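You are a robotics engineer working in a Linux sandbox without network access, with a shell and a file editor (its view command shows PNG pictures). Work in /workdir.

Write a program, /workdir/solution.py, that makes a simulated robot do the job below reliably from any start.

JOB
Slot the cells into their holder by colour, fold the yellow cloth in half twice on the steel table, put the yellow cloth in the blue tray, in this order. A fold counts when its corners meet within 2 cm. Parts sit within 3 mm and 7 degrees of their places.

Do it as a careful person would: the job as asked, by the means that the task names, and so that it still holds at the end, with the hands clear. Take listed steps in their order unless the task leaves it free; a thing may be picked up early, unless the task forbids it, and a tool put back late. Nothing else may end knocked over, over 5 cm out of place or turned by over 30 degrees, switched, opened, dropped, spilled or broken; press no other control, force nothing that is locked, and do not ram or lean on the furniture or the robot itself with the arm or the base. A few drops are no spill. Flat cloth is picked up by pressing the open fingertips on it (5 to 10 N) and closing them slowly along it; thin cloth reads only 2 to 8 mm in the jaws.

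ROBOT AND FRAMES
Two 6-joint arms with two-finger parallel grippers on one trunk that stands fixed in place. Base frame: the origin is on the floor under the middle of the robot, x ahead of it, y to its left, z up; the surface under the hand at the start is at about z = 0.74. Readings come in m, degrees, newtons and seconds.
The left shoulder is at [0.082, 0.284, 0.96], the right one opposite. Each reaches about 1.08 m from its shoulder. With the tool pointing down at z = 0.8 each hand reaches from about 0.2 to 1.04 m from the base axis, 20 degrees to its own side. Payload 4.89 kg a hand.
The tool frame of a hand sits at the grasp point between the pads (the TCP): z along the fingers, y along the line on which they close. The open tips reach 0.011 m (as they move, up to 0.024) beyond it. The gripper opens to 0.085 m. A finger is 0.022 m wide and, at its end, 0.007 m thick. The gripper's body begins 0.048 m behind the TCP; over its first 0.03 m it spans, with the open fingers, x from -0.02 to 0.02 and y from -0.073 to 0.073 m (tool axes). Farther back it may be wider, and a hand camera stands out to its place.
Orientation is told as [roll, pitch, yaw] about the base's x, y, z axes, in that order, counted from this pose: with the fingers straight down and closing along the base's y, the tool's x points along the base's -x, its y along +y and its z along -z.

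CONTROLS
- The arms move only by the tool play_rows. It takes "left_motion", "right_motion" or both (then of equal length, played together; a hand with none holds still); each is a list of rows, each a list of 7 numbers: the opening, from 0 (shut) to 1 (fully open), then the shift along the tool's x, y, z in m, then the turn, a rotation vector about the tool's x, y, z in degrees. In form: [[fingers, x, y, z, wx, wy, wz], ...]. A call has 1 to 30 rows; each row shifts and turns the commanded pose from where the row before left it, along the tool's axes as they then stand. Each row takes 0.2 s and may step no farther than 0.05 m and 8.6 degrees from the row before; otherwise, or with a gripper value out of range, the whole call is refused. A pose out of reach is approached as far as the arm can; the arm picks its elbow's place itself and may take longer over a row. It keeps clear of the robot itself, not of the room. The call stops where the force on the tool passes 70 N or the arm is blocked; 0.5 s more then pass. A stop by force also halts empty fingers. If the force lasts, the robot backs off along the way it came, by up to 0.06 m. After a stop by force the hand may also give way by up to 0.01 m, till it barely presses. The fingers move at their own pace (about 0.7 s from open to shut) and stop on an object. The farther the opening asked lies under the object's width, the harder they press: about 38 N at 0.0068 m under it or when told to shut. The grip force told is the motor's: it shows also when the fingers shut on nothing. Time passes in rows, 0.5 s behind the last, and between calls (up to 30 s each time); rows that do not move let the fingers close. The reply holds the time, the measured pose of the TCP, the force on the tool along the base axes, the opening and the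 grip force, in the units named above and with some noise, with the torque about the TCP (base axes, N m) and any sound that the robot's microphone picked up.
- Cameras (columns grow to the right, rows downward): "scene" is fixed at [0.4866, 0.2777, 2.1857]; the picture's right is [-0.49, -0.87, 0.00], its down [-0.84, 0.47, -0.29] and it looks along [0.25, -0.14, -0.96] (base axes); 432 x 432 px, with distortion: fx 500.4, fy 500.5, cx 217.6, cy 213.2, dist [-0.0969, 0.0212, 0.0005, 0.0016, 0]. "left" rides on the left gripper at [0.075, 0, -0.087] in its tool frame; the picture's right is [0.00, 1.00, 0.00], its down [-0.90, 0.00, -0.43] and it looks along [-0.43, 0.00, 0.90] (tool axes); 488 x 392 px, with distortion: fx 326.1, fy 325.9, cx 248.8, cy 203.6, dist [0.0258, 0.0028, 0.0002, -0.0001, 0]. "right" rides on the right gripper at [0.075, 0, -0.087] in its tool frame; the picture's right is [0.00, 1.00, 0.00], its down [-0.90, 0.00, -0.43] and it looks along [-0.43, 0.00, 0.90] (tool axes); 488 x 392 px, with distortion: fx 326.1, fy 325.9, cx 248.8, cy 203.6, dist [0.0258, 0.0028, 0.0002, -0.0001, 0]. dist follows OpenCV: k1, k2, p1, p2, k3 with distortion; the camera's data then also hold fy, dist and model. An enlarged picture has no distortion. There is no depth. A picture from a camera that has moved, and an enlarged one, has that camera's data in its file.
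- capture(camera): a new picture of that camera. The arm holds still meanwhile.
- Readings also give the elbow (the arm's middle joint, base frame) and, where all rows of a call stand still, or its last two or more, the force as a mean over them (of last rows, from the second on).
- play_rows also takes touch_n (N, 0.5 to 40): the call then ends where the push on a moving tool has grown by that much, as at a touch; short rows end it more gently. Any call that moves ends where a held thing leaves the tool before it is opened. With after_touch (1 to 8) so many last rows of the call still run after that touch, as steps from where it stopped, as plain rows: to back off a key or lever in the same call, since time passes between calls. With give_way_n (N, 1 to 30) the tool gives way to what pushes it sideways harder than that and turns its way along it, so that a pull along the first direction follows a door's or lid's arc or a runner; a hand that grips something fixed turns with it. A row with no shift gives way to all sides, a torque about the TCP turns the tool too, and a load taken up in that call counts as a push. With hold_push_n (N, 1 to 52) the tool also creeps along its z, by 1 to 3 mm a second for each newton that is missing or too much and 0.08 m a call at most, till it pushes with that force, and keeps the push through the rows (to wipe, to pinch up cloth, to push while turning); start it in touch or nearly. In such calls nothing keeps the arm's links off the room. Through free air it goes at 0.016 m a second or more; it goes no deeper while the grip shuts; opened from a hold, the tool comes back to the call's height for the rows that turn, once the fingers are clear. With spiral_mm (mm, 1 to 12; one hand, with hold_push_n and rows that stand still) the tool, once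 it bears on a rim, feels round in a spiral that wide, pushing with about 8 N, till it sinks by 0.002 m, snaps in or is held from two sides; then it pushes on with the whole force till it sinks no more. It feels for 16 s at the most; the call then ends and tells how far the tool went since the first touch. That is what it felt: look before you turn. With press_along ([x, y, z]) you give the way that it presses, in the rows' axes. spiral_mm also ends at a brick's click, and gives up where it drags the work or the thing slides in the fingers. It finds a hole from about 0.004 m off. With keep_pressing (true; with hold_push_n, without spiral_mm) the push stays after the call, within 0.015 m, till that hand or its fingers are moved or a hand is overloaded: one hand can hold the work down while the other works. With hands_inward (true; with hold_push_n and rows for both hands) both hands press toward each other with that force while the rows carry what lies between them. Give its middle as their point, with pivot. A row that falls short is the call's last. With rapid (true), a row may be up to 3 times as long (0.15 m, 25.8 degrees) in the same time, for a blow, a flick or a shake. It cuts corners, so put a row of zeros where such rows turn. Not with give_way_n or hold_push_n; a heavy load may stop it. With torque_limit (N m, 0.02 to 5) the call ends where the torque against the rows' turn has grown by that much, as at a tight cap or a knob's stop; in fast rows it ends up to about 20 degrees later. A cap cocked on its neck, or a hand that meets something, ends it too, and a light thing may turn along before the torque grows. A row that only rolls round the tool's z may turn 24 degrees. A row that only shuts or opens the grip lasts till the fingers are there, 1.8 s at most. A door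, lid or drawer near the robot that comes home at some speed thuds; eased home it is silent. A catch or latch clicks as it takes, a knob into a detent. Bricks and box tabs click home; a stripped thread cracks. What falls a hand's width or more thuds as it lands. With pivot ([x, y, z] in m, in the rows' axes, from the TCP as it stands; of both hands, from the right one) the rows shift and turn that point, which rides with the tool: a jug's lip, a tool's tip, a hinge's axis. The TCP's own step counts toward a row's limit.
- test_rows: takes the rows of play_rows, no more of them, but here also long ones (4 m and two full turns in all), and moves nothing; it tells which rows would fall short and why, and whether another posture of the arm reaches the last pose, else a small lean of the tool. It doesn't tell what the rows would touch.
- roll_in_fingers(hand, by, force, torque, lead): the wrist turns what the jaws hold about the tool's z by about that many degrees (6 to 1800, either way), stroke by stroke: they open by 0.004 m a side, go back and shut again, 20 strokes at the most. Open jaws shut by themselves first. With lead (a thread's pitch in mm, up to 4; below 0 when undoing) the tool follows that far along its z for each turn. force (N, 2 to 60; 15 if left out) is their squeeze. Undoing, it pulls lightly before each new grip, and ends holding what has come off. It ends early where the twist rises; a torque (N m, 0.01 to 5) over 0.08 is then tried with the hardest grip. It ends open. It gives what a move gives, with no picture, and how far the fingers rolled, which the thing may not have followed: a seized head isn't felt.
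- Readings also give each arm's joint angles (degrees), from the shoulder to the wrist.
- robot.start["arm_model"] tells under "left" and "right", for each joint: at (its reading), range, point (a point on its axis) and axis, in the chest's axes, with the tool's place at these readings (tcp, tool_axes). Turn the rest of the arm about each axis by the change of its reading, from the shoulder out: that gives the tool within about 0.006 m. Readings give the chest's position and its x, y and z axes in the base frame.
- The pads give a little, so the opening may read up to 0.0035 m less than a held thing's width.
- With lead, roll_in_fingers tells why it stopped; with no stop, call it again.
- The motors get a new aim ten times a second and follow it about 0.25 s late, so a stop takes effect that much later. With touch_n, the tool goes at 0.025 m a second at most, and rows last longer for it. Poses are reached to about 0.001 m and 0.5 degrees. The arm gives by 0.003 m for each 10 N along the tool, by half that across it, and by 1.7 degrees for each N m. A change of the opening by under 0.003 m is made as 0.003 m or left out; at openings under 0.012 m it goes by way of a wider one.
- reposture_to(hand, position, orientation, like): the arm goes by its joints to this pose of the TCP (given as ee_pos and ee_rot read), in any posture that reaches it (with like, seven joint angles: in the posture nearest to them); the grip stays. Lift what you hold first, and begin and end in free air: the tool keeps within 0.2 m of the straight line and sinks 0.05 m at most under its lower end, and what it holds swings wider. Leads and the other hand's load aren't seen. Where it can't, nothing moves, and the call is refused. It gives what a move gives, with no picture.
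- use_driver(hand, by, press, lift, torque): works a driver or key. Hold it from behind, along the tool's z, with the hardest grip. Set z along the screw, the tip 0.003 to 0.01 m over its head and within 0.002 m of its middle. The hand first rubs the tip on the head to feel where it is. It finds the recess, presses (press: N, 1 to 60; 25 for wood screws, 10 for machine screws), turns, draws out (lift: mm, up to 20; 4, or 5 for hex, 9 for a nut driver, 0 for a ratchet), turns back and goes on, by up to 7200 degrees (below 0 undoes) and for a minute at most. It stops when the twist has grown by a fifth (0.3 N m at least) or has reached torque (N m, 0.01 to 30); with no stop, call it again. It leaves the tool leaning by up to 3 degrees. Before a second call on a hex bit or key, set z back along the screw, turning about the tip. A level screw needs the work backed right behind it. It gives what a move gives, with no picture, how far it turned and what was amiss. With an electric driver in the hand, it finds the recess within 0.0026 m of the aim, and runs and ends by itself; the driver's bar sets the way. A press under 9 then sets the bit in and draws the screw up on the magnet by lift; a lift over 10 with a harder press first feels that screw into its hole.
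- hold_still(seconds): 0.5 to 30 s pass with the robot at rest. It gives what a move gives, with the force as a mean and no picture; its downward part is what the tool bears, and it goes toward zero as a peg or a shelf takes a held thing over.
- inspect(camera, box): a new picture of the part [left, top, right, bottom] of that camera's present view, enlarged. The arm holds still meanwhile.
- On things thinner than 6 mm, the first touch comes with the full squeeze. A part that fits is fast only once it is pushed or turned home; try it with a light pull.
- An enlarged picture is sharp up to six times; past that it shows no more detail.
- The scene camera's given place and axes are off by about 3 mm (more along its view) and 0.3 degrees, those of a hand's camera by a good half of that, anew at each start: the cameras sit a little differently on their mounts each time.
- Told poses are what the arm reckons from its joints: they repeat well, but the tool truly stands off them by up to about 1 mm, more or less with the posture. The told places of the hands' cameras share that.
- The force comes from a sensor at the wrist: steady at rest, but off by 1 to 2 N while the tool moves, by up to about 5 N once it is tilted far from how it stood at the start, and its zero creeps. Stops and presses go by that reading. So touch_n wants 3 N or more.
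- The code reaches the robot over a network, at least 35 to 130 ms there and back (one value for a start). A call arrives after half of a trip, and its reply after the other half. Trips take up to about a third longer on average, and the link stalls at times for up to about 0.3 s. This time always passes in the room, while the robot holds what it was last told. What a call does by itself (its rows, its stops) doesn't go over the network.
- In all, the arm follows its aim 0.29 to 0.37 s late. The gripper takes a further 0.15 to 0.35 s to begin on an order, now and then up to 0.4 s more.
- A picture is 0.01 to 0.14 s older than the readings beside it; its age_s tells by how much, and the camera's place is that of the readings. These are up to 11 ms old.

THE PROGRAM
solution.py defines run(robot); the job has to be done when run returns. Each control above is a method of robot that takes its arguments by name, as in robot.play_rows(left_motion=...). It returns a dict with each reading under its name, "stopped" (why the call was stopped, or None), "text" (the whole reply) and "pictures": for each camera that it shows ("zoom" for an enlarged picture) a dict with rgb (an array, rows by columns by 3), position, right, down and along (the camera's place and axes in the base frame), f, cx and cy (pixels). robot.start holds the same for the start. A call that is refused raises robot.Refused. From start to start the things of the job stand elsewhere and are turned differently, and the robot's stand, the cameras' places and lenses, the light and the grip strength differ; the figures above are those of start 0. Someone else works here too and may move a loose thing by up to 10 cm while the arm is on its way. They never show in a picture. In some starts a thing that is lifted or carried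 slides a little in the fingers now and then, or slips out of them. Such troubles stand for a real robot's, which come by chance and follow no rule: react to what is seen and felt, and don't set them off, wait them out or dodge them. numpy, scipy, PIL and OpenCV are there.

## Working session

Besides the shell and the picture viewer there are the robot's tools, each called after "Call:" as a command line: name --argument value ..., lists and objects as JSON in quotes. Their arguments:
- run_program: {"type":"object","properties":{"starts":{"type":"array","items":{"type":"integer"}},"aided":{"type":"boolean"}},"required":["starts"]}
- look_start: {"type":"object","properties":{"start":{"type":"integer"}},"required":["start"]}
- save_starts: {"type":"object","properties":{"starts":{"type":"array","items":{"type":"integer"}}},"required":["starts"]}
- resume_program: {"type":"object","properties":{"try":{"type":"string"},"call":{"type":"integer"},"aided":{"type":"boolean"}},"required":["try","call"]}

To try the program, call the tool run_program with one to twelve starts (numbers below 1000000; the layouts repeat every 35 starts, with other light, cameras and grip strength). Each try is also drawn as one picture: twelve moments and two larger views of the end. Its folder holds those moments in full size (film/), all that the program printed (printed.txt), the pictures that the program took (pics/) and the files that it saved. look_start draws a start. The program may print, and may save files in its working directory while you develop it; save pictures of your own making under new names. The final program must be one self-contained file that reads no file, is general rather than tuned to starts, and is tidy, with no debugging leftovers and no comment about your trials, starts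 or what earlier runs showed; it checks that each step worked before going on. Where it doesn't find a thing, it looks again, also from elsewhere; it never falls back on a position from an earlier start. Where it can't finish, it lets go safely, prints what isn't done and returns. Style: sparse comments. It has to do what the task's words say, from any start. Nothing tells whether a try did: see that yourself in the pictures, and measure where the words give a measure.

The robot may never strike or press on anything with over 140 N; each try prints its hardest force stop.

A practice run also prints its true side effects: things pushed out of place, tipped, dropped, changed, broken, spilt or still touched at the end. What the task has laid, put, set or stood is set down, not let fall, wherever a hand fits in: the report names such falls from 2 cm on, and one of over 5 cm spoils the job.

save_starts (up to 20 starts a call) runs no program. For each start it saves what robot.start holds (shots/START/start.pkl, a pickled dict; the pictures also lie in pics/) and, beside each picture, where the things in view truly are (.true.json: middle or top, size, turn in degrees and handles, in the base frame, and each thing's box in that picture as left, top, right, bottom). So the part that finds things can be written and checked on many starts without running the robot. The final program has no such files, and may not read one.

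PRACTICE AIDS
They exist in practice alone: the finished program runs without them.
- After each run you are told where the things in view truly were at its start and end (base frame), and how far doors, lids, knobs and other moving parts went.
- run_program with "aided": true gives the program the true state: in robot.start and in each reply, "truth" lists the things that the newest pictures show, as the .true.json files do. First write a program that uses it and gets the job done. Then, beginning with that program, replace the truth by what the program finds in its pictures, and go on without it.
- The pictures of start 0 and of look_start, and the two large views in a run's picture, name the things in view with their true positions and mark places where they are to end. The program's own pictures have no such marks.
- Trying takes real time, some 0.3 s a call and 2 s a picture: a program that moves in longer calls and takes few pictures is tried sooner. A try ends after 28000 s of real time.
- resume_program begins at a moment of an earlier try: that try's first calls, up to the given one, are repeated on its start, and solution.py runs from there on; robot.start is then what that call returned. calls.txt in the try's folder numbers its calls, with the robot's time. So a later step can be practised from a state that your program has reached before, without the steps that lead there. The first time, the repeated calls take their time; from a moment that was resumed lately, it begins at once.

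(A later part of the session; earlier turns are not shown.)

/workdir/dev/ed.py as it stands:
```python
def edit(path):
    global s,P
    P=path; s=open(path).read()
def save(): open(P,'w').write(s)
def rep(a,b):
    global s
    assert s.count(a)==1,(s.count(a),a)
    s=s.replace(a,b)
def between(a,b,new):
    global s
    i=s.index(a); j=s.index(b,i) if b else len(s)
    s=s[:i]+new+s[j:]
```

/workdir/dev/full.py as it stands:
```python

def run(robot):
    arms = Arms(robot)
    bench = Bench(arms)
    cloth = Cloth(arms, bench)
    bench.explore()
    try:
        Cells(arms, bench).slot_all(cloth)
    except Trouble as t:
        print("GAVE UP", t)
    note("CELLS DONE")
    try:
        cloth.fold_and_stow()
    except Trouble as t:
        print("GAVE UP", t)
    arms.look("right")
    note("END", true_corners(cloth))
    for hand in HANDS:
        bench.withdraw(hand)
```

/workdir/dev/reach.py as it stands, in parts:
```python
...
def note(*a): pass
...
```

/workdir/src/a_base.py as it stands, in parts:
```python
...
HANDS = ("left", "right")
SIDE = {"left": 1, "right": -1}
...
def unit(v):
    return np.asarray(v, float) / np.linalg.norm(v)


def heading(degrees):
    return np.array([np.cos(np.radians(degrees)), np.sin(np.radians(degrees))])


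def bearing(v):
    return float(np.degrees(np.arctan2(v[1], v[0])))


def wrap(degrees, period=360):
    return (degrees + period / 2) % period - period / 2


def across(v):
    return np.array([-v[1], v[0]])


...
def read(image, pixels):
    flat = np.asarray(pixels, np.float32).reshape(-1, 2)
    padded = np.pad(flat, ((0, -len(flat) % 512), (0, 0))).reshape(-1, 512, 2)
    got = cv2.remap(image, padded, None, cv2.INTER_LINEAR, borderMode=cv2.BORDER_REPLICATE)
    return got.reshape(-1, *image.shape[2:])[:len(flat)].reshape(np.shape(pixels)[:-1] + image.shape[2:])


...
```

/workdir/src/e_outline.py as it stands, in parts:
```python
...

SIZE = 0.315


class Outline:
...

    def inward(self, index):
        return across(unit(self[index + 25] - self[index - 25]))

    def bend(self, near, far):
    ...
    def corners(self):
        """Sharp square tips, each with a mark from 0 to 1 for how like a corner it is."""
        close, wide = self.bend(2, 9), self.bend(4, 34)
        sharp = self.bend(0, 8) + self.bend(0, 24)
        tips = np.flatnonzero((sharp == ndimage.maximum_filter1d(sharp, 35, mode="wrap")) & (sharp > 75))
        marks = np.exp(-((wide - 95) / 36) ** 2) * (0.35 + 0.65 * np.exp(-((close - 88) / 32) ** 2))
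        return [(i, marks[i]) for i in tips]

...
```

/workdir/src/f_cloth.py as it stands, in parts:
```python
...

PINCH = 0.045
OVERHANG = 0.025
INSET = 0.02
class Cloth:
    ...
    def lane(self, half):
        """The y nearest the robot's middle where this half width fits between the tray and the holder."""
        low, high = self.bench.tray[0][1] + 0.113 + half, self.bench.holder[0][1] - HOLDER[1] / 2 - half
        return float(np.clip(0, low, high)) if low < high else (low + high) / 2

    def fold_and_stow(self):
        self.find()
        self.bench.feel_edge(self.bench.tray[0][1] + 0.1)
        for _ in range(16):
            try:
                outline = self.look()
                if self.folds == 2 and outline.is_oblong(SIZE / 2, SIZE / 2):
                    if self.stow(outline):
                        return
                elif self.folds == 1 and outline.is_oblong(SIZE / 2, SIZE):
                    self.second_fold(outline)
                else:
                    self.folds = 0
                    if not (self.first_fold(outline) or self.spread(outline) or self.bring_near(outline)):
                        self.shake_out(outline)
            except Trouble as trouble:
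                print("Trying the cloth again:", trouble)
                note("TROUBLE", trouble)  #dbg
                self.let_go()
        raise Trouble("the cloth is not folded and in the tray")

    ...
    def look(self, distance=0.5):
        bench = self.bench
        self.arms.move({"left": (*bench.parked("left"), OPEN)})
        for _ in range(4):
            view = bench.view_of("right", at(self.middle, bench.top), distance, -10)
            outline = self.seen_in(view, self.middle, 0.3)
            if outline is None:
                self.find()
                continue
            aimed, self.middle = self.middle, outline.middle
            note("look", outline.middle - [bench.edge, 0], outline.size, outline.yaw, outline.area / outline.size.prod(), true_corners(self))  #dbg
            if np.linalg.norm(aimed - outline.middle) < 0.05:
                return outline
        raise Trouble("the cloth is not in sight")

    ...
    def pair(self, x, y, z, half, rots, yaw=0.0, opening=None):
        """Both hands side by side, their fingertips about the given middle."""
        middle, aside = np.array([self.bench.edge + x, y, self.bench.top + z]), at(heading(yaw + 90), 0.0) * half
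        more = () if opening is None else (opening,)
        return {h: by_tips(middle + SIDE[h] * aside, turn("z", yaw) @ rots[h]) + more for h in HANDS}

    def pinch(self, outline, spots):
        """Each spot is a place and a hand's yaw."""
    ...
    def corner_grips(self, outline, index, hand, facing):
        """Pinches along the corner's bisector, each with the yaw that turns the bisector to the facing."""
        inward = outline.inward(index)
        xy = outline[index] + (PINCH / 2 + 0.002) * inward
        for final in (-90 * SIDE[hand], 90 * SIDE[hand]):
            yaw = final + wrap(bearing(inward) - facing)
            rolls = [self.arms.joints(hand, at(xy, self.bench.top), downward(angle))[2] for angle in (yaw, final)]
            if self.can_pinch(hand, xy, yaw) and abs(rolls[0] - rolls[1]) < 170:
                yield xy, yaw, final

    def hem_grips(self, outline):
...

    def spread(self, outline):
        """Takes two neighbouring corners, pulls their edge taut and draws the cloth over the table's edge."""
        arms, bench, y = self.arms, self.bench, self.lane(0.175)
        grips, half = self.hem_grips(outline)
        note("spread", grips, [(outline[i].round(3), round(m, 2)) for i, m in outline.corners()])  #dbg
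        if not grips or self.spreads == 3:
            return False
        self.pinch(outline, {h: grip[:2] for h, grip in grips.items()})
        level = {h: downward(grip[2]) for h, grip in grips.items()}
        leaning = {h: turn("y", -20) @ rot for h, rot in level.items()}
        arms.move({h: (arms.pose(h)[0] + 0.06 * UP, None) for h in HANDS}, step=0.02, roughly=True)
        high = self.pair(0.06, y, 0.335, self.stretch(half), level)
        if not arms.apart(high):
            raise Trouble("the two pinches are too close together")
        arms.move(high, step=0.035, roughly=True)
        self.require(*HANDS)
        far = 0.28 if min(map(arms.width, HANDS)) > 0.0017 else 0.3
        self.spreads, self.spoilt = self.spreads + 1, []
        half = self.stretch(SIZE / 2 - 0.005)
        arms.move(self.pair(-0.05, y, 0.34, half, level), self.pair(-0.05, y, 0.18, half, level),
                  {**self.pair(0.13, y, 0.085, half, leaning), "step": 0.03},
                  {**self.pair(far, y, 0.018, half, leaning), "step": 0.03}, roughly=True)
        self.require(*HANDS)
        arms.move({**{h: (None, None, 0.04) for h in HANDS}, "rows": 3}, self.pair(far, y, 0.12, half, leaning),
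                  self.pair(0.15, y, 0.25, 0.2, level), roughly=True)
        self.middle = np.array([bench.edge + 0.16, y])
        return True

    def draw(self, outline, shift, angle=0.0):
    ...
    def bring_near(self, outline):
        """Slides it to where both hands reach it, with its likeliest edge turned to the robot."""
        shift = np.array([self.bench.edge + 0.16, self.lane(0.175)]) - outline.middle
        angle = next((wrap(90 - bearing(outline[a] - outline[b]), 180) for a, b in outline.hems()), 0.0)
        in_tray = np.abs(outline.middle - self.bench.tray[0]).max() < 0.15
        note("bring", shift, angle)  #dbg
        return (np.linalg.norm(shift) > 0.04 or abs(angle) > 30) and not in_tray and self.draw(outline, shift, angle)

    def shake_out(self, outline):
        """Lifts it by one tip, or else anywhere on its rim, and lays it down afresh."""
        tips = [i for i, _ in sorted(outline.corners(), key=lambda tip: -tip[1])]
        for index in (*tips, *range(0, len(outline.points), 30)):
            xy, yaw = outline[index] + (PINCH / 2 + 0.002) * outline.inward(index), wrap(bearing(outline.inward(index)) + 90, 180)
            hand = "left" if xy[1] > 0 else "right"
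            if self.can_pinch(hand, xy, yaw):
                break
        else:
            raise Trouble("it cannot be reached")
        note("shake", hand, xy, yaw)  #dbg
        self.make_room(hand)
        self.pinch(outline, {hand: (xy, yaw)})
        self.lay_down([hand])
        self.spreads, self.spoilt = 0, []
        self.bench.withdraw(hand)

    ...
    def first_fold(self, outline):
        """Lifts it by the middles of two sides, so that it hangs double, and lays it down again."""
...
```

View /workdir/view/a.png

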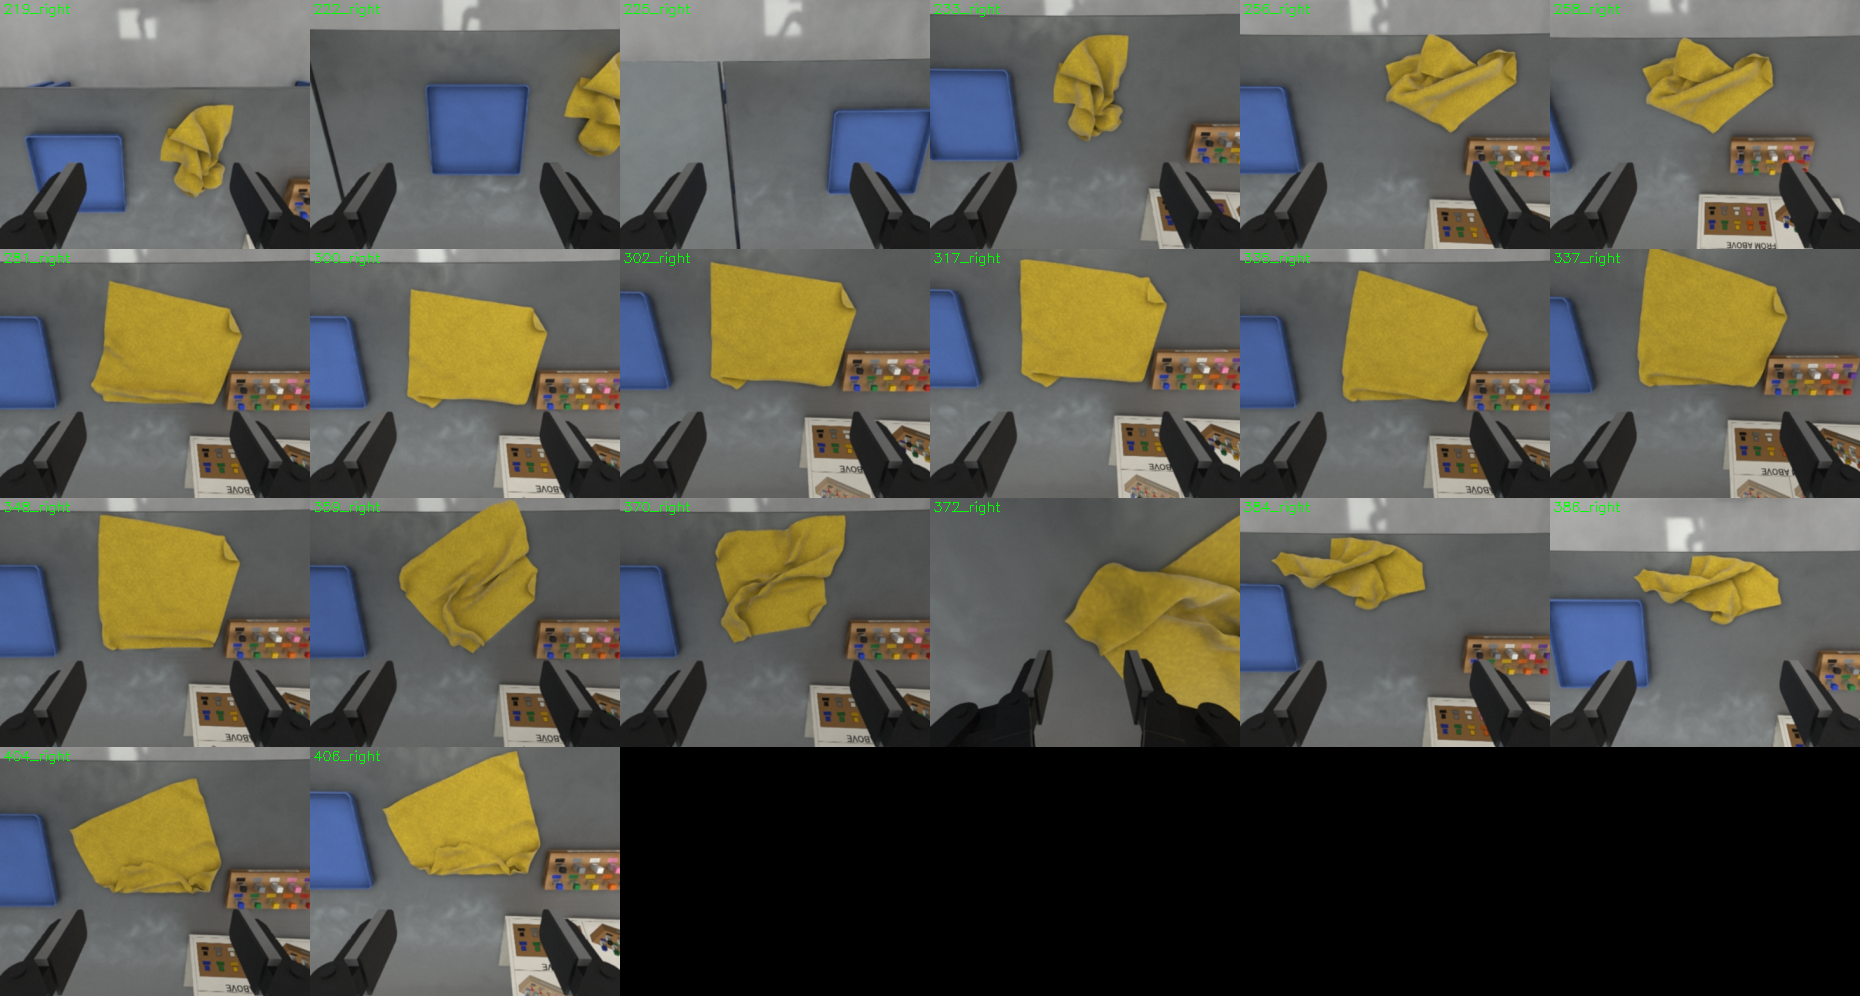

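```bash
cd /workdir && cp -r src /tmp/src_039 && python3 - <<'EOF'
exec(open('dev/ed.py').read())
edit('src/e_outline.py')
rep('''    def inward(self, index):
        return across(unit(self[index + 25] - self[index - 25]))
''','''    def beside(self, index, sign):
        """The place and bearing of a pinch that closes along one of a corner's two edges."""
        way = bearing(across(self[index + 25] - self[index - 25])) + 45 * sign
        return self[index] + (PINCH / 2 + 0.004) * heading(way) + 0.016 * heading(way - 90 * sign), way
''')
rep('SIZE = 0.315\n','SIZE = 0.315\nPINCH = 0.045\n')
save()
edit('src/f_cloth.py')
rep('PINCH = 0.045\n','')
rep('''                    if not (self.first_fold(outline) or self.spread(outline) or self.bring_near(outline)):
                        self.shake_out(outline)
''','''                    if not self.first_fold(outline):
                        self.flatten(outline)
''')
rep('''            aimed, self.middle = self.middle, outline.middle
''','''            aimed, self.middle = self.middle, (outline.points.min(0) + outline.points.max(0)) / 2
''')
rep('if np.linalg.norm(aimed - outline.middle) < 0.05:','if np.linalg.norm(aimed - self.middle) < 0.05:')
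between('''        """Pinches along the corner's bisector''','''            rolls =''','''        """Pinches across the hem, each with the yaw that turns the cloth to the facing."""
        xy, way = outline.beside(index, SIDE[hand] * (-1 if facing else 1))
        for final in (-90 * SIDE[hand], 90 * SIDE[hand]):
            yaw = final + wrap(way - facing)
''')
between('''    def spread(self, outline):''','''        self.pinch(outline, {h: grip[:2]''','''    def flatten(self, outline):
        grips, half = self.hem_grips(outline)
        note("spread", grips, [(outline[i].round(3), round(m, 2)) for i, m in outline.corners()])  #dbg
        if grips and self.spreads < 3:
            self.spread(outline, grips, half)
        elif grips or not self.bring_near(outline):
            self.shake_out(outline)

    def spread(self, outline, grips, half):
        """Takes two neighbouring corners, pulls their edge taut and draws the cloth over the table's edge."""
        arms, bench, y = self.arms, self.bench, self.lane(0.175)
''')
rep('''        far = 0.28 if min(map(arms.width, HANDS)) > 0.0017 else 0.3
''','')
s=s.replace('self.pair(far, y','self.pair(0.28, y')
rep('''        self.middle = np.array([bench.edge + 0.16, y])
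        return True
''','''        self.middle = np.array([bench.edge + 0.16, y])
''')
rep('''        for index in (*tips, *range(0, len(outline.points), 30)):
            xy, yaw = outline[index] + (PINCH / 2 + 0.002) * outline.inward(index), wrap(bearing(outline.inward(index)) + 90, 180)
            hand = "left" if xy[1] > 0 else "right"
''','''        for index, sign in itertools.product((*tips, *range(0, len(outline.points), 30)), (1, -1)):
            xy, way = outline.beside(index, sign)
            hand, yaw = "left" if xy[1] > 0 else "right", wrap(way + 90, 180)
''')
save()
EOF
grep -n "inward" src/*.py; ./build.sh dev/full.py
```

```text
1550 solution.py
```

Call:
run_program --starts '[50,51,28,29,30,31,4,19,1,7,8,12]' --aided true

```text
start 50: the program ran to its end; ended at 556 s after 315 calls; force stops 0; side effects: none; picture: runs/042_start50/film.png
truly, at the start (base frame, m): red reference cell middle [0.758, 0.455, 0.764], turned 43.0 degrees; orange reference cell middle [0.743, 0.35, 0.764], turned -54.0 degrees; yellow reference cell middle [0.658, 0.057, 0.764], turned -53.0 degrees; green reference cell middle [0.643, 0.372, 0.764], turned -80.0 degrees; blue reference cell middle [0.685, 0.204, 0.764], turned -175.0 degrees; purple reference cell middle [0.787, 0.371, 0.764], turned 137.0 degrees; pink reference cell middle [0.739, 0.181, 0.764], turned -91.0 degrees; white reference cell middle [0.615, 0.241, 0.764], turned -75.0 degrees; grey reference cell middle [0.721, 0.221, 0.764], turned -35.0 degrees; black reference cell middle [0.676, 0.16, 0.764], turned 75.0 degrees; yellow cloth middle [0.747, -0.101, 0.76], its own corners [[0.751, -0.062, 0.741], [0.824, -0.142, 0.741], [0.753, -0.194, 0.741], [0.609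, -0.025, 0.741]], 30% lying open; steel table top [0.974, -0.06, 0.74], turned -90.0 degrees; cel tray top [0.79, -0.4, 0.744], turned -90.0 degrees; wooden cell holder middle [0.86, 0.25, 0.753], turned -90.0 degrees; blue tray middle [0.79, -0.4, 0.751], turned -90.0 degrees
truly, at the end (base frame, m): red reference cell middle [0.884, 0.329, 0.772], turned -90.0 degrees; orange reference cell middle [0.884, 0.29, 0.772], turned -90.0 degrees; yellow reference cell middle [0.884, 0.249, 0.772], turned -90.0 degrees; green reference cell middle [0.883, 0.209, 0.772], turned -90.0 degrees; blue reference cell middle [0.884, 0.169, 0.772], turned -90.0 degrees; purple reference cell middle [0.842, 0.329, 0.772], turned -90.0 degrees; pink reference cell middle [0.842, 0.289, 0.772], turned -90.0 degrees; white reference cell middle [0.842, 0.249, 0.772], turned -90.0 degrees; grey reference cell middle [0.842, 0.209, 0.772], turned -91.0 degrees; black reference cell middle [0.842, 0.169, 0.772], turned -90.0 degrees; yellow cloth middle [0.788, -0.402, 0.748], its own corners [[0.713, -0.324, 0.75], [0.715, -0.329, 0.745], [0.717, -0.326, 0.746], [0.718, -0.322, 0.749]], 27% lying open; steel table top [0.974, -0.06, 0.74], turned -90.0 degrees; cel tray top [0.79, -0.4, 0.744], turned -90.0 degrees; blue tray middle [0.79, -0.4, 0.751], turned -90.0 degrees
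Trying the cloth again: it does not slide into place

start 51: the program ran to its end; ended at 478 s after 276 calls; force stops 0; side effects: none; picture: runs/042_start51/film.png
truly, at the start (base frame, m): red reference cell middle [0.812, 0.563, 0.764], turned -3.0 degrees; orange reference cell middle [0.764, 0.471, 0.764], turned -123.0 degrees; yellow reference cell middle [0.788, 0.297, 0.764], turned 160.0 degrees; green reference cell middle [0.688, 0.488, 0.764], turned -166.0 degrees; blue reference cell middle [0.667, 0.241, 0.764], turned 60.0 degrees; purple reference cell middle [0.612, 0.296, 0.764], turned -166.0 degrees; pink reference cell middle [0.721, 0.356, 0.764], turned -171.0 degrees; white reference cell middle [0.644, 0.366, 0.764], turned -61.0 degrees; grey reference cell middle [0.706, 0.137, 0.764], turned -145.0 degrees; black reference cell middle [0.735, 0.257, 0.764], turned -75.0 degrees; yellow cloth middle [0.78, -0.036, 0.758], its own corners [[0.8, 0.0, 0.741], [0.832, -0.101, 0.741], [0.767, -0.138, 0.741], [0.689, 0.083, 0.741]], 31% lying open; steel table top [0.974, 0.04, 0.74], turned -90.0 degrees; cel tray top [0.79, -0.3, 0.744], turned -90.0 degrees; blue tray middle [0.79, -0.3, 0.751], turned -90.0 degrees; wooden cell holder middle [0.86, 0.35, 0.753], turned -90.0 degrees
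truly, at the end (base frame, m): red reference cell middle [0.886, 0.43, 0.772], turned -90.0 degrees; green reference cell middle [0.886, 0.31, 0.772], turned -90.0 degrees; blue reference cell middle [0.886, 0.27, 0.772], turned -90.0 degrees; purple reference cell middle [0.844, 0.429, 0.772], turned -90.0 degrees; pink reference cell middle [0.844, 0.39, 0.772], turned -90.0 degrees; grey reference cell middle [0.844, 0.31, 0.772], turned -89.0 degrees; black reference cell middle [0.844, 0.269, 0.772], turned -90.0 degrees; yellow cloth middle [0.786, -0.3, 0.748], its own corners [[0.707, -0.225, 0.752], [0.711, -0.228, 0.745], [0.713, -0.224, 0.746], [0.713, -0.223, 0.749]], 27% lying open; steel table top [0.974, 0.04, 0.74], turned -90.0 degrees; cel tray top [0.79, -0.3, 0.744], turned -90.0 degrees

start 28: the program ran to its end; ended at 499 s after 288 calls; force stops 0; side effects: none; picture: runs/042_start28/film.png
truly, at the start (base frame, m): red reference cell middle [0.853, 0.487, 0.764], turned 102.0 degrees; orange reference cell middle [0.762, 0.377, 0.764], turned -129.0 degrees; yellow reference cell middle [0.793, 0.017, 0.764], turned 135.0 degrees; green reference cell middle [0.751, 0.436, 0.764], turned -31.0 degrees; blue reference cell middle [0.731, 0.129, 0.764], turned 131.0 degrees; purple reference cell middle [0.822, 0.251, 0.764], turned 149.0 degrees; pink reference cell middle [0.82, 0.107, 0.764], turned 169.0 degrees; white reference cell middle [0.761, 0.344, 0.764], turned -59.0 degrees; grey reference cell middle [0.782, 0.144, 0.764], turned -58.0 degrees; black reference cell middle [0.809, 0.348, 0.764], turned -110.0 degrees; yellow cloth middle [0.779, -0.111, 0.757], its own corners [[0.789, -0.068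, 0.741], [0.838, -0.16, 0.741], [0.779, -0.21, 0.741], [0.655, -0.02, 0.741]], 31% lying open; steel table top [1.024, -0.06, 0.74], turned -90.0 degrees; cel tray top [0.84, -0.4, 0.744], turned -90.0 degrees; wooden cell holder middle [0.91, 0.25, 0.753], turned -90.0 degrees
truly, at the end (base frame, m): red reference cell middle [0.934, 0.329, 0.772], turned -90.0 degrees; orange reference cell middle [0.934, 0.289, 0.772], turned -90.0 degrees; yellow reference cell middle [0.934, 0.249, 0.772], turned -91.0 degrees; green reference cell middle [0.933, 0.209, 0.772], turned -90.0 degrees; blue reference cell middle [0.933, 0.17, 0.772], turned -90.0 degrees; purple reference cell middle [0.893, 0.329, 0.772], turned -90.0 degrees; pink reference cell middle [0.892, 0.289, 0.772], turned -90.0 degrees; white reference cell middle [0.892, 0.25, 0.772], turned -90.0 degrees; grey reference cell middle [0.891, 0.209, 0.772], turned -90.0 degrees; black reference cell middle [0.891, 0.169, 0.772], turned -90.0 degrees; yellow cloth middle [0.838, -0.404, 0.748], its own corners [[0.762, -0.327, 0.751], [0.765, -0.331, 0.745], [0.765, -0.328, 0.747], [0.768, -0.326, 0.75]], 26% lying open; steel table top [1.024, -0.06, 0.74], turned -90.0 degrees; cel tray top [0.84, -0.4, 0.744], turned -90.0 degrees

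start 29: the program ran to its end; ended at 521 s after 295 calls; force stops 0; side effects: none; picture: runs/042_start29/film.png
truly, at the start (base frame, m): red reference cell middle [0.702, 0.327, 0.764], turned -106.0 degrees; orange reference cell middle [0.65, 0.159, 0.764], turned -19.0 degrees; yellow reference cell middle [0.732, 0.071, 0.764], turned 165.0 degrees; green reference cell middle [0.699, 0.477, 0.764], turned 2.0 degrees; blue reference cell middle [0.642, 0.053, 0.764], turned 60.0 degrees; purple reference cell middle [0.736, 0.32, 0.764], turned -68.0 degrees; pink reference cell middle [0.729, 0.215, 0.764], turned 53.0 degrees; white reference cell middle [0.627, 0.276, 0.764], turned -25.0 degrees; grey reference cell middle [0.758, 0.117, 0.764], turned 12.0 degrees; black reference cell middle [0.803, 0.108, 0.764], turned 142.0 degrees; yellow cloth middle [0.76, -0.108, 0.758], its own corners [[0.779, -0.075, 0.741], [0.779, -0.178, 0.741], [0.739, -0.211, 0.741], [0.662, 0.006, 0.742]], 31% lying open; steel table top [0.974, -0.06, 0.74], turned -90.0 degrees; cel tray top [0.79, -0.4, 0.744], turned -90.0 degrees; wooden cell holder middle [0.86, 0.25, 0.753], turned -90.0 degrees
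truly, at the end (base frame, m): red reference cell middle [0.88, 0.331, 0.772], turned -91.0 degrees; orange reference cell middle [0.88, 0.291, 0.772], turned -91.0 degrees; yellow reference cell middle [0.88, 0.251, 0.772], turned -91.0 degrees; green reference cell middle [0.88, 0.211, 0.772], turned -90.0 degrees; blue reference cell middle [0.879, 0.171, 0.772], turned -90.0 degrees; purple reference cell middle [0.839, 0.331, 0.772], turned -90.0 degrees; pink reference cell middle [0.838, 0.291, 0.772], turned -91.0 degrees; white reference cell middle [0.838, 0.251, 0.772], turned -91.0 degrees; grey reference cell middle [0.838, 0.211, 0.772], turned -91.0 degrees; black reference cell middle [0.837, 0.171, 0.772], turned -90.0 degrees; yellow cloth middle [0.788, -0.4, 0.748], its own corners [[0.711, -0.324, 0.75], [0.712, -0.327, 0.745], [0.715, -0.324, 0.746], [0.722, -0.321, 0.75]], 27% lying open; steel table top [0.974, -0.06, 0.74], turned -90.0 degrees; cel tray top [0.79, -0.4, 0.744], turned -90.0 degrees; blue tray middle [0.79, -0.4, 0.751], turned -90.0 degrees

start 30: the program ran to its end; ended at 593 s after 321 calls; force stops 0; side effects: none; picture: runs/042_start30/film.png
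truly, at the start (base frame, m): red reference cell middle [0.795, 0.471, 0.764], turned -98.0 degrees; orange reference cell middle [0.72, 0.402, 0.764], turned -87.0 degrees; yellow reference cell middle [0.715, 0.219, 0.764], turned 64.0 degrees; green reference cell middle [0.782, 0.41, 0.764], turned -73.0 degrees; blue reference cell middle [0.672, 0.116, 0.764], turned 22.0 degrees; purple reference cell middle [0.643, 0.262, 0.764], turned 134.0 degrees; pink reference cell middle [0.682, 0.189, 0.764], turned -79.0 degrees; white reference cell middle [0.639, 0.427, 0.764], turned 79.0 degrees; grey reference cell middle [0.701, 0.273, 0.764], turned 78.0 degrees; black reference cell middle [0.78, 0.294, 0.764], turned 90.0 degrees; yellow cloth middle [0.734, 0.006, 0.756], its own corners [[0.748, 0.035, 0.741], [0.796, -0.049, 0.741], [0.747, -0.101, 0.741], [0.6, 0.092, 0.741]], 32% lying open; steel table top [0.974, -0.01, 0.74], turned -90.0 degrees; cel tray top [0.79, -0.35, 0.744], turned -90.0 degrees; wooden cell holder middle [0.86, 0.3, 0.753], turned -90.0 degrees
truly, at the end (base frame, m): red reference cell middle [0.885, 0.379, 0.772], turned -90.0 degrees; orange reference cell middle [0.884, 0.338, 0.772], turned -90.0 degrees; yellow reference cell middle [0.885, 0.298, 0.772], turned -90.0 degrees; green reference cell middle [0.884, 0.258, 0.772], turned -90.0 degrees; blue reference cell middle [0.884, 0.218, 0.772], turned -90.0 degrees; purple reference cell middle [0.842, 0.378, 0.772], turned -90.0 degrees; pink reference cell middle [0.842, 0.338, 0.772], turned -90.0 degrees; white reference cell middle [0.843, 0.298, 0.772], turned -90.0 degrees; grey reference cell middle [0.843, 0.258, 0.772], turned -90.0 degrees; black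 reference cell middle [0.842, 0.219, 0.772], turned -90.0 degrees; yellow cloth middle [0.794, -0.353, 0.748], its own corners [[0.715, -0.277, 0.75], [0.722, -0.281, 0.745], [0.723, -0.277, 0.746], [0.722, -0.275, 0.748]], 27% lying open; steel table top [0.974, -0.01, 0.74], turned -90.0 degrees; cel tray top [0.79, -0.35, 0.744], turned -90.0 degrees; blue tray middle [0.79, -0.35, 0.751], turned -90.0 degrees

start 31: the program ran to its end; ended at 512 s after 278 calls; force stops 0; side effects: none; picture: runs/042_start31/film.png
truly, at the start (base frame, m): red reference cell middle [0.846, 0.348, 0.764], turned 155.0 degrees; orange reference cell middle [0.664, 0.123, 0.764], turned -96.0 degrees; yellow reference cell middle [0.769, -0.013, 0.764], turned 140.0 degrees; green reference cell middle [0.675, 0.275, 0.764], turned -79.0 degrees; blue reference cell middle [0.764, 0.126, 0.764], turned -126.0 degrees; purple reference cell middle [0.77, 0.239, 0.764], turned 155.0 degrees; pink reference cell middle [0.617, 0.027, 0.764], turned 174.0 degrees; white reference cell middle [0.676, 0.344, 0.764], turned 159.0 degrees; grey reference cell middle [0.652, 0.021, 0.764], turned -115.0 degrees; black reference cell middle [0.632, 0.103, 0.764], turned -169.0 degrees; yellow cloth middle [0.805, -0.153, 0.757], its own corners [[0.818, -0.102, 0.741], [0.838, -0.226, 0.741], [0.791, -0.263, 0.741], [0.701, -0.049, 0.741]], 31% lying open; steel table top [0.974, -0.11, 0.74], turned -90.0 degrees; cel tray top [0.79, -0.45, 0.744], turned -90.0 degrees; wooden cell holder middle [0.86, 0.2, 0.753], turned -90.0 degrees; blue tray middle [0.79, -0.45, 0.751], turned -90.0 degrees
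truly, at the end (base frame, m): red reference cell middle [0.887, 0.28, 0.772], turned -90.0 degrees; orange reference cell middle [0.887, 0.24, 0.772], turned -90.0 degrees; yellow reference cell middle [0.886, 0.2, 0.772], turned -89.0 degrees; green reference cell middle [0.887, 0.159, 0.772], turned -90.0 degrees; blue reference cell middle [0.887, 0.12, 0.772], turned -90.0 degrees; purple reference cell middle [0.845, 0.279, 0.772], turned -89.0 degrees; pink reference cell middle [0.845, 0.24, 0.772], turned -89.0 degrees; white reference cell middle [0.845, 0.2, 0.772], turned -90.0 degrees; grey reference cell middle [0.845, 0.16, 0.772], turned -89.0 degrees; black reference cell middle [0.844, 0.12, 0.772], turned -90.0 degrees; yellow cloth middle [0.788, -0.449, 0.748], its own corners [[0.71, -0.374, 0.749], [0.715, -0.375, 0.745], [0.716, -0.373, 0.746], [0.717, -0.371, 0.749]], 27% lying open; steel table top [0.974, -0.11, 0.74], turned -90.0 degrees; cel tray top [0.79, -0.45, 0.744], turned -90.0 degrees; blue tray middle [0.79, -0.45, 0.751], turned -90.0 degrees

start 4: the program ran to its end; ended at 615 s after 322 calls; force stops 0; side effects: none; picture: runs/042_start4/film.png
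truly, at the start (base frame, m): red reference cell middle [0.908, 0.331, 0.764], turned 118.0 degrees; orange reference cell middle [0.79, 0.254, 0.764], turned 42.0 degrees; yellow reference cell middle [0.871, -0.005, 0.764], turned 100.0 degrees; green reference cell middle [0.771, 0.386, 0.764], turned 53.0 degrees; blue reference cell middle [0.774, 0.198, 0.764], turned 4.0 degrees; purple reference cell middle [0.954, 0.359, 0.764], turned 94.0 degrees; pink reference cell middle [0.865, 0.083, 0.764], turned 25.0 degrees; white reference cell middle [0.756, 0.309, 0.764], turned 133.0 degrees; grey reference cell middle [0.765, 0.064, 0.764], turned -38.0 degrees; black reference cell middle [0.844, 0.217, 0.764], turned 151.0 degrees; yellow cloth middle [0.927, -0.17, 0.757], its own corners [[0.93, -0.109, 0.741], [0.995, -0.22, 0.741], [0.928, -0.285, 0.741], [0.787, -0.09, 0.741]], 33% lying open; steel table top [1.074, -0.11, 0.74], turned -90.0 degrees; cel tray top [0.89, -0.45, 0.744], turned -90.0 degrees; blue tray middle [0.89, -0.45, 0.751], turned -90.0 degrees
truly, at the end (base frame, m): red reference cell middle [0.981, 0.279, 0.772], turned -91.0 degrees; green reference cell middle [0.98, 0.159, 0.772], turned -91.0 degrees; purple reference cell middle [0.94, 0.28, 0.772], turned -90.0 degrees; pink reference cell middle [0.939, 0.241, 0.772], turned -90.0 degrees; grey reference cell middle [0.938, 0.161, 0.772], turned -91.0 degrees; black reference cell middle [0.938, 0.12, 0.772], turned -90.0 degrees; yellow cloth middle [0.887, -0.445, 0.748], its own corners [[0.811, -0.369, 0.75], [0.813, -0.371, 0.745], [0.815, -0.37, 0.746], [0.815, -0.367, 0.748]], 26% lying open; steel table top [1.074, -0.11, 0.74], turned -90.0 degrees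; cel tray top [0.89, -0.45, 0.744], turned -90.0 degrees

start 19: the program ran to its end; ended at 506 s after 280 calls; force stops 0; side effects: none; picture: runs/042_start19/film.png
truly, at the start (base frame, m): red reference cell middle [0.812, 0.363, 0.764], turned -156.0 degrees; orange reference cell middle [0.839, 0.21, 0.764], turned 10.0 degrees; yellow reference cell middle [0.775, 0.148, 0.764], turned -51.0 degrees; green reference cell middle [0.845, 0.51, 0.764], turned -9.0 degrees; blue reference cell middle [0.757, 0.196, 0.764], turned -138.0 degrees; purple reference cell middle [0.858, 0.31, 0.764], turned -67.0 degrees; pink reference cell middle [0.897, 0.217, 0.764], turned 96.0 degrees; white reference cell middle [0.859, 0.426, 0.764], turned 129.0 degrees; grey reference cell middle [0.717, 0.173, 0.764], turned 7.0 degrees; black reference cell middle [0.877, 0.392, 0.764], turned 28.0 degrees; yellow cloth middle [0.867, -0.021, 0.758], its own corners [[0.86, 0.028, 0.741], [0.952, -0.048, 0.741], [0.918, -0.104, 0.741], [0.71, 0.005, 0.741]], 31% lying open; steel table top [1.074, 0.04, 0.74], turned -90.0 degrees; cel tray top [0.89, -0.3, 0.744], turned -90.0 degrees; wooden cell holder middle [0.96, 0.35, 0.753], turned -90.0 degrees
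truly, at the end (base frame, m): red reference cell middle [0.985, 0.43, 0.772], turned -90.0 degrees; orange reference cell middle [0.984, 0.39, 0.772], turned -90.0 degrees; yellow reference cell middle [0.984, 0.349, 0.772], turned -90.0 degrees; green reference cell middle [0.984, 0.31, 0.772], turned -89.0 degrees; blue reference cell middle [0.985, 0.269, 0.772], turned -91.0 degrees; purple reference cell middle [0.943, 0.431, 0.772], turned -90.0 degrees; pink reference cell middle [0.943, 0.389, 0.772], turned -90.0 degrees; white reference cell middle [0.942, 0.35, 0.772], turned -90.0 degrees; grey reference cell middle [0.943, 0.309, 0.772], turned -90.0 degrees; black reference cell middle [0.942, 0.271, 0.772], turned -90.0 degrees; yellow cloth middle [0.884, -0.303, 0.748], its own corners [[0.804, -0.229, 0.752], [0.814, -0.227, 0.745], [0.813, -0.224, 0.747], [0.818, -0.222, 0.751]], 26% lying open; steel table top [1.074, 0.04, 0.74], turned -90.0 degrees; cel tray top [0.89, -0.3, 0.744], turned -90.0 degrees

start 1: the program ran to its end; ended at 539 s after 299 calls; force stops 0; side effects: none; picture: runs/042_start1/film.png
truly, at the start (base frame, m): red reference cell middle [0.859, 0.511, 0.764], turned 95.0 degrees; orange reference cell middle [0.67, 0.192, 0.764], turned 160.0 degrees; yellow reference cell middle [0.74, 0.27, 0.764], turned -51.0 degrees; green reference cell middle [0.722, 0.491, 0.764], turned -72.0 degrees; blue reference cell middle [0.627, 0.205, 0.764], turned 122.0 degrees; purple reference cell middle [0.672, 0.29, 0.764], turned 136.0 degrees; pink reference cell middle [0.86, 0.135, 0.764], turned -57.0 degrees; white reference cell middle [0.689, 0.461, 0.764], turned 90.0 degrees; black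 reference cell middle [0.633, 0.253, 0.764], turned 58.0 degrees; yellow cloth middle [0.759, -0.023, 0.758], its own corners [[0.753, 0.042, 0.742], [0.835, -0.063, 0.741], [0.778, -0.127, 0.741], [0.608, 0.02, 0.741]], 31% lying open; steel table top [0.974, -0.01, 0.74], turned -90.0 degrees; cel tray top [0.79, -0.35, 0.744], turned -90.0 degrees; wooden cell holder middle [0.86, 0.3, 0.753], turned -90.0 degrees; blue tray middle [0.79, -0.35, 0.751], turned -90.0 degrees
truly, at the end (base frame, m): red reference cell middle [0.882, 0.378, 0.772], turned -90.0 degrees; green reference cell middle [0.882, 0.258, 0.772], turned -90.0 degrees; blue reference cell middle [0.883, 0.218, 0.772], turned -89.0 degrees; purple reference cell middle [0.84, 0.378, 0.772], turned -90.0 degrees; grey reference cell middle [0.84, 0.258, 0.772], turned -90.0 degrees; black reference cell middle [0.841, 0.218, 0.772], turned -90.0 degrees; yellow cloth middle [0.787, -0.349, 0.748], its own corners [[0.706, -0.277, 0.749], [0.717, -0.277, 0.745], [0.71, -0.274, 0.747], [0.716, -0.272, 0.749]], 27% lying open; steel table top [0.974, -0.01, 0.74], turned -90.0 degrees; cel tray top [0.79, -0.35, 0.744], turned -90.0 degrees; blue tray middle [0.79, -0.35, 0.751], turned -90.0 degrees

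start 7: the program ran to its end; ended at 526 s after 301 calls; force stops 0; side effects: none; picture: runs/042_start7/film.png
truly, at the start (base frame, m): red reference cell middle [0.816, 0.468, 0.764], turned -129.0 degrees; orange reference cell middle [0.773, 0.186, 0.764], turned -154.0 degrees; yellow reference cell middle [0.819, 0.131, 0.764], turned -16.0 degrees; green reference cell middle [0.737, 0.535, 0.764], turned 90.0 degrees; blue reference cell middle [0.754, 0.346, 0.764], turned 176.0 degrees; purple reference cell middle [0.909, 0.455, 0.764], turned 20.0 degrees; pink reference cell middle [0.66, 0.153, 0.764], turned -63.0 degrees; white reference cell middle [0.627, 0.394, 0.764], turned -54.0 degrees; grey reference cell middle [0.78, 0.068, 0.764], turned -133.0 degrees; black reference cell middle [0.658, 0.201, 0.764], turned 62.0 degrees; yellow cloth middle [0.786, -0.054, 0.758], its own corners [[0.808, -0.021, 0.741], [0.836, -0.124, 0.741], [0.755, -0.161, 0.741], [0.685, 0.062, 0.741]], 32% lying open; steel table top [0.974, -0.01, 0.74], turned -90.0 degrees; cel tray top [0.79, -0.35, 0.744], turned -90.0 degrees; wooden cell holder middle [0.86, 0.3, 0.753], turned -90.0 degrees; blue tray middle [0.79, -0.35, 0.751], turned -90.0 degrees
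truly, at the end (base frame, m): red reference cell middle [0.883, 0.38, 0.772], turned -90.0 degrees; orange reference cell middle [0.883, 0.34, 0.772], turned -90.0 degrees; yellow reference cell middle [0.883, 0.3, 0.772], turned -90.0 degrees; green reference cell middle [0.883, 0.26, 0.772], turned -90.0 degrees; blue reference cell middle [0.883, 0.22, 0.772], turned -90.0 degrees; purple reference cell middle [0.841, 0.38, 0.772], turned -90.0 degrees; pink reference cell middle [0.841, 0.34, 0.772], turned -90.0 degrees; white reference cell middle [0.841, 0.301, 0.772], turned -91.0 degrees; grey reference cell middle [0.841, 0.26, 0.772], turned -90.0 degrees; black reference cell middle [0.841, 0.22, 0.772], turned -90.0 degrees; yellow cloth middle [0.786, -0.35, 0.748], its own corners [[0.707, -0.275, 0.751], [0.711, -0.279, 0.745], [0.714, -0.277, 0.746], [0.714, -0.274, 0.75]], 27% lying open; steel table top [0.974, -0.01, 0.74], turned -90.0 degrees; cel tray top [0.79, -0.35, 0.744], turned -90.0 degrees; blue tray middle [0.79, -0.35, 0.751], turned -90.0 degrees

start 8: the program ran to its end; ended at 644 s after 351 calls; force stops 0; side effects: none; picture: runs/042_start8/film.png
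truly, at the start (base frame, m): red reference cell middle [0.803, 0.427, 0.764], turned 156.0 degrees; orange reference cell middle [0.752, 0.428, 0.764], turned -100.0 degrees; yellow reference cell middle [0.933, 0.158, 0.764], turned 152.0 degrees; green reference cell middle [0.764, 0.565, 0.764], turned -6.0 degrees; blue reference cell middle [0.773, 0.133, 0.764], turned -29.0 degrees; purple reference cell middle [0.715, 0.301, 0.764], turned -58.0 degrees; pink reference cell middle [0.709, 0.16, 0.764], turned -106.0 degrees; white reference cell middle [0.677, 0.289, 0.764], turned 68.0 degrees; grey reference cell middle [0.829, 0.229, 0.764], turned -24.0 degrees; black reference cell middle [0.739, 0.267, 0.764], turned -91.0 degrees; yellow cloth middle [0.805, -0.027, 0.758], its own corners [[0.823, 0.016, 0.741], [0.852, -0.103, 0.741], [0.755, -0.136, 0.741], [0.722, 0.098, 0.744]], 32% lying open; steel table top [1.024, -0.01, 0.74], turned -90.0 degrees; cel tray top [0.84, -0.35, 0.744], turned -90.0 degrees; wooden cell holder middle [0.91, 0.3, 0.753], turned -90.0 degrees
truly, at the end (base frame, m): red reference cell middle [0.936, 0.38, 0.772], turned -90.0 degrees; orange reference cell middle [0.937, 0.34, 0.772], turned -90.0 degrees; yellow reference cell middle [0.936, 0.3, 0.772], turned -90.0 degrees; green reference cell middle [0.936, 0.26, 0.772], turned -90.0 degrees; blue reference cell middle [0.936, 0.219, 0.772], turned -90.0 degrees; purple reference cell middle [0.895, 0.38, 0.772], turned -90.0 degrees; pink reference cell middle [0.895, 0.34, 0.772], turned -90.0 degrees; white reference cell middle [0.895, 0.3, 0.772], turned -90.0 degrees; grey reference cell middle [0.894, 0.26, 0.772], turned -90.0 degrees; black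 reference cell middle [0.895, 0.22, 0.772], turned -90.0 degrees; yellow cloth middle [0.836, -0.347, 0.748], its own corners [[0.757, -0.276, 0.75], [0.763, -0.274, 0.745], [0.762, -0.27, 0.747], [0.764, -0.269, 0.749]], 27% lying open; steel table top [1.024, -0.01, 0.74], turned -90.0 degrees; cel tray top [0.84, -0.35, 0.744], turned -90.0 degrees
Trying the cloth again: stopped in row 3 (right hand): the held thing left the tool; the commanded pose is now the measured one

start 12: the program ran to its end; ended at 505 s after 281 calls; force stops 0; side effects: none; picture: runs/042_start12/film.png
truly, at the start (base frame, m): red reference cell middle [0.848, 0.458, 0.764], turned 156.0 degrees; orange reference cell middle [0.654, 0.31, 0.764], turned 15.0 degrees; yellow reference cell middle [0.773, 0.029, 0.764], turned -69.0 degrees; green reference cell middle [0.609, 0.336, 0.764], turned -179.0 degrees; blue reference cell middle [0.702, 0.152, 0.764], turned 9.0 degrees; purple reference cell middle [0.717, 0.259, 0.764], turned -8.0 degrees; pink reference cell middle [0.742, 0.174, 0.764], turned -180.0 degrees; white reference cell middle [0.783, 0.315, 0.764], turned 4.0 degrees; grey reference cell middle [0.724, 0.063, 0.764], turned 0.0 degrees; black reference cell middle [0.648, 0.179, 0.764], turned 94.0 degrees; yellow cloth middle [0.755, -0.093, 0.758], its own corners [[0.784, -0.052, 0.741], [0.815, -0.165, 0.741], [0.724, -0.21, 0.741], [0.669, 0.032, 0.741]], 34% lying open; steel table top [0.974, -0.06, 0.74], turned -90.0 degrees; cel tray top [0.79, -0.4, 0.744], turned -90.0 degrees; wooden cell holder middle [0.86, 0.25, 0.753], turned -90.0 degrees
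truly, at the end (base frame, m): red reference cell middle [0.885, 0.33, 0.772], turned -90.0 degrees; orange reference cell middle [0.885, 0.291, 0.772], turned -90.0 degrees; yellow reference cell middle [0.886, 0.251, 0.772], turned -90.0 degrees; green reference cell middle [0.886, 0.211, 0.772], turned -90.0 degrees; blue reference cell middle [0.886, 0.171, 0.772], turned -90.0 degrees; purple reference cell middle [0.843, 0.331, 0.772], turned -90.0 degrees; pink reference cell middle [0.843, 0.29, 0.772], turned -90.0 degrees; white reference cell middle [0.844, 0.251, 0.772], turned -90.0 degrees; grey reference cell middle [0.843, 0.21, 0.772], turned -90.0 degrees; black reference cell middle [0.844, 0.171, 0.772], turned -90.0 degrees; yellow cloth middle [0.788, -0.4, 0.748], its own corners [[0.71, -0.323, 0.756], [0.714, -0.329, 0.745], [0.717, -0.322, 0.746], [0.716, -0.32, 0.75]], 27% lying open; steel table top [0.974, -0.06, 0.74], turned -90.0 degrees; cel tray top [0.79, -0.4, 0.744], turned -90.0 degrees; blue tray middle [0.79, -0.4, 0.751], turned -90.0 degrees
```

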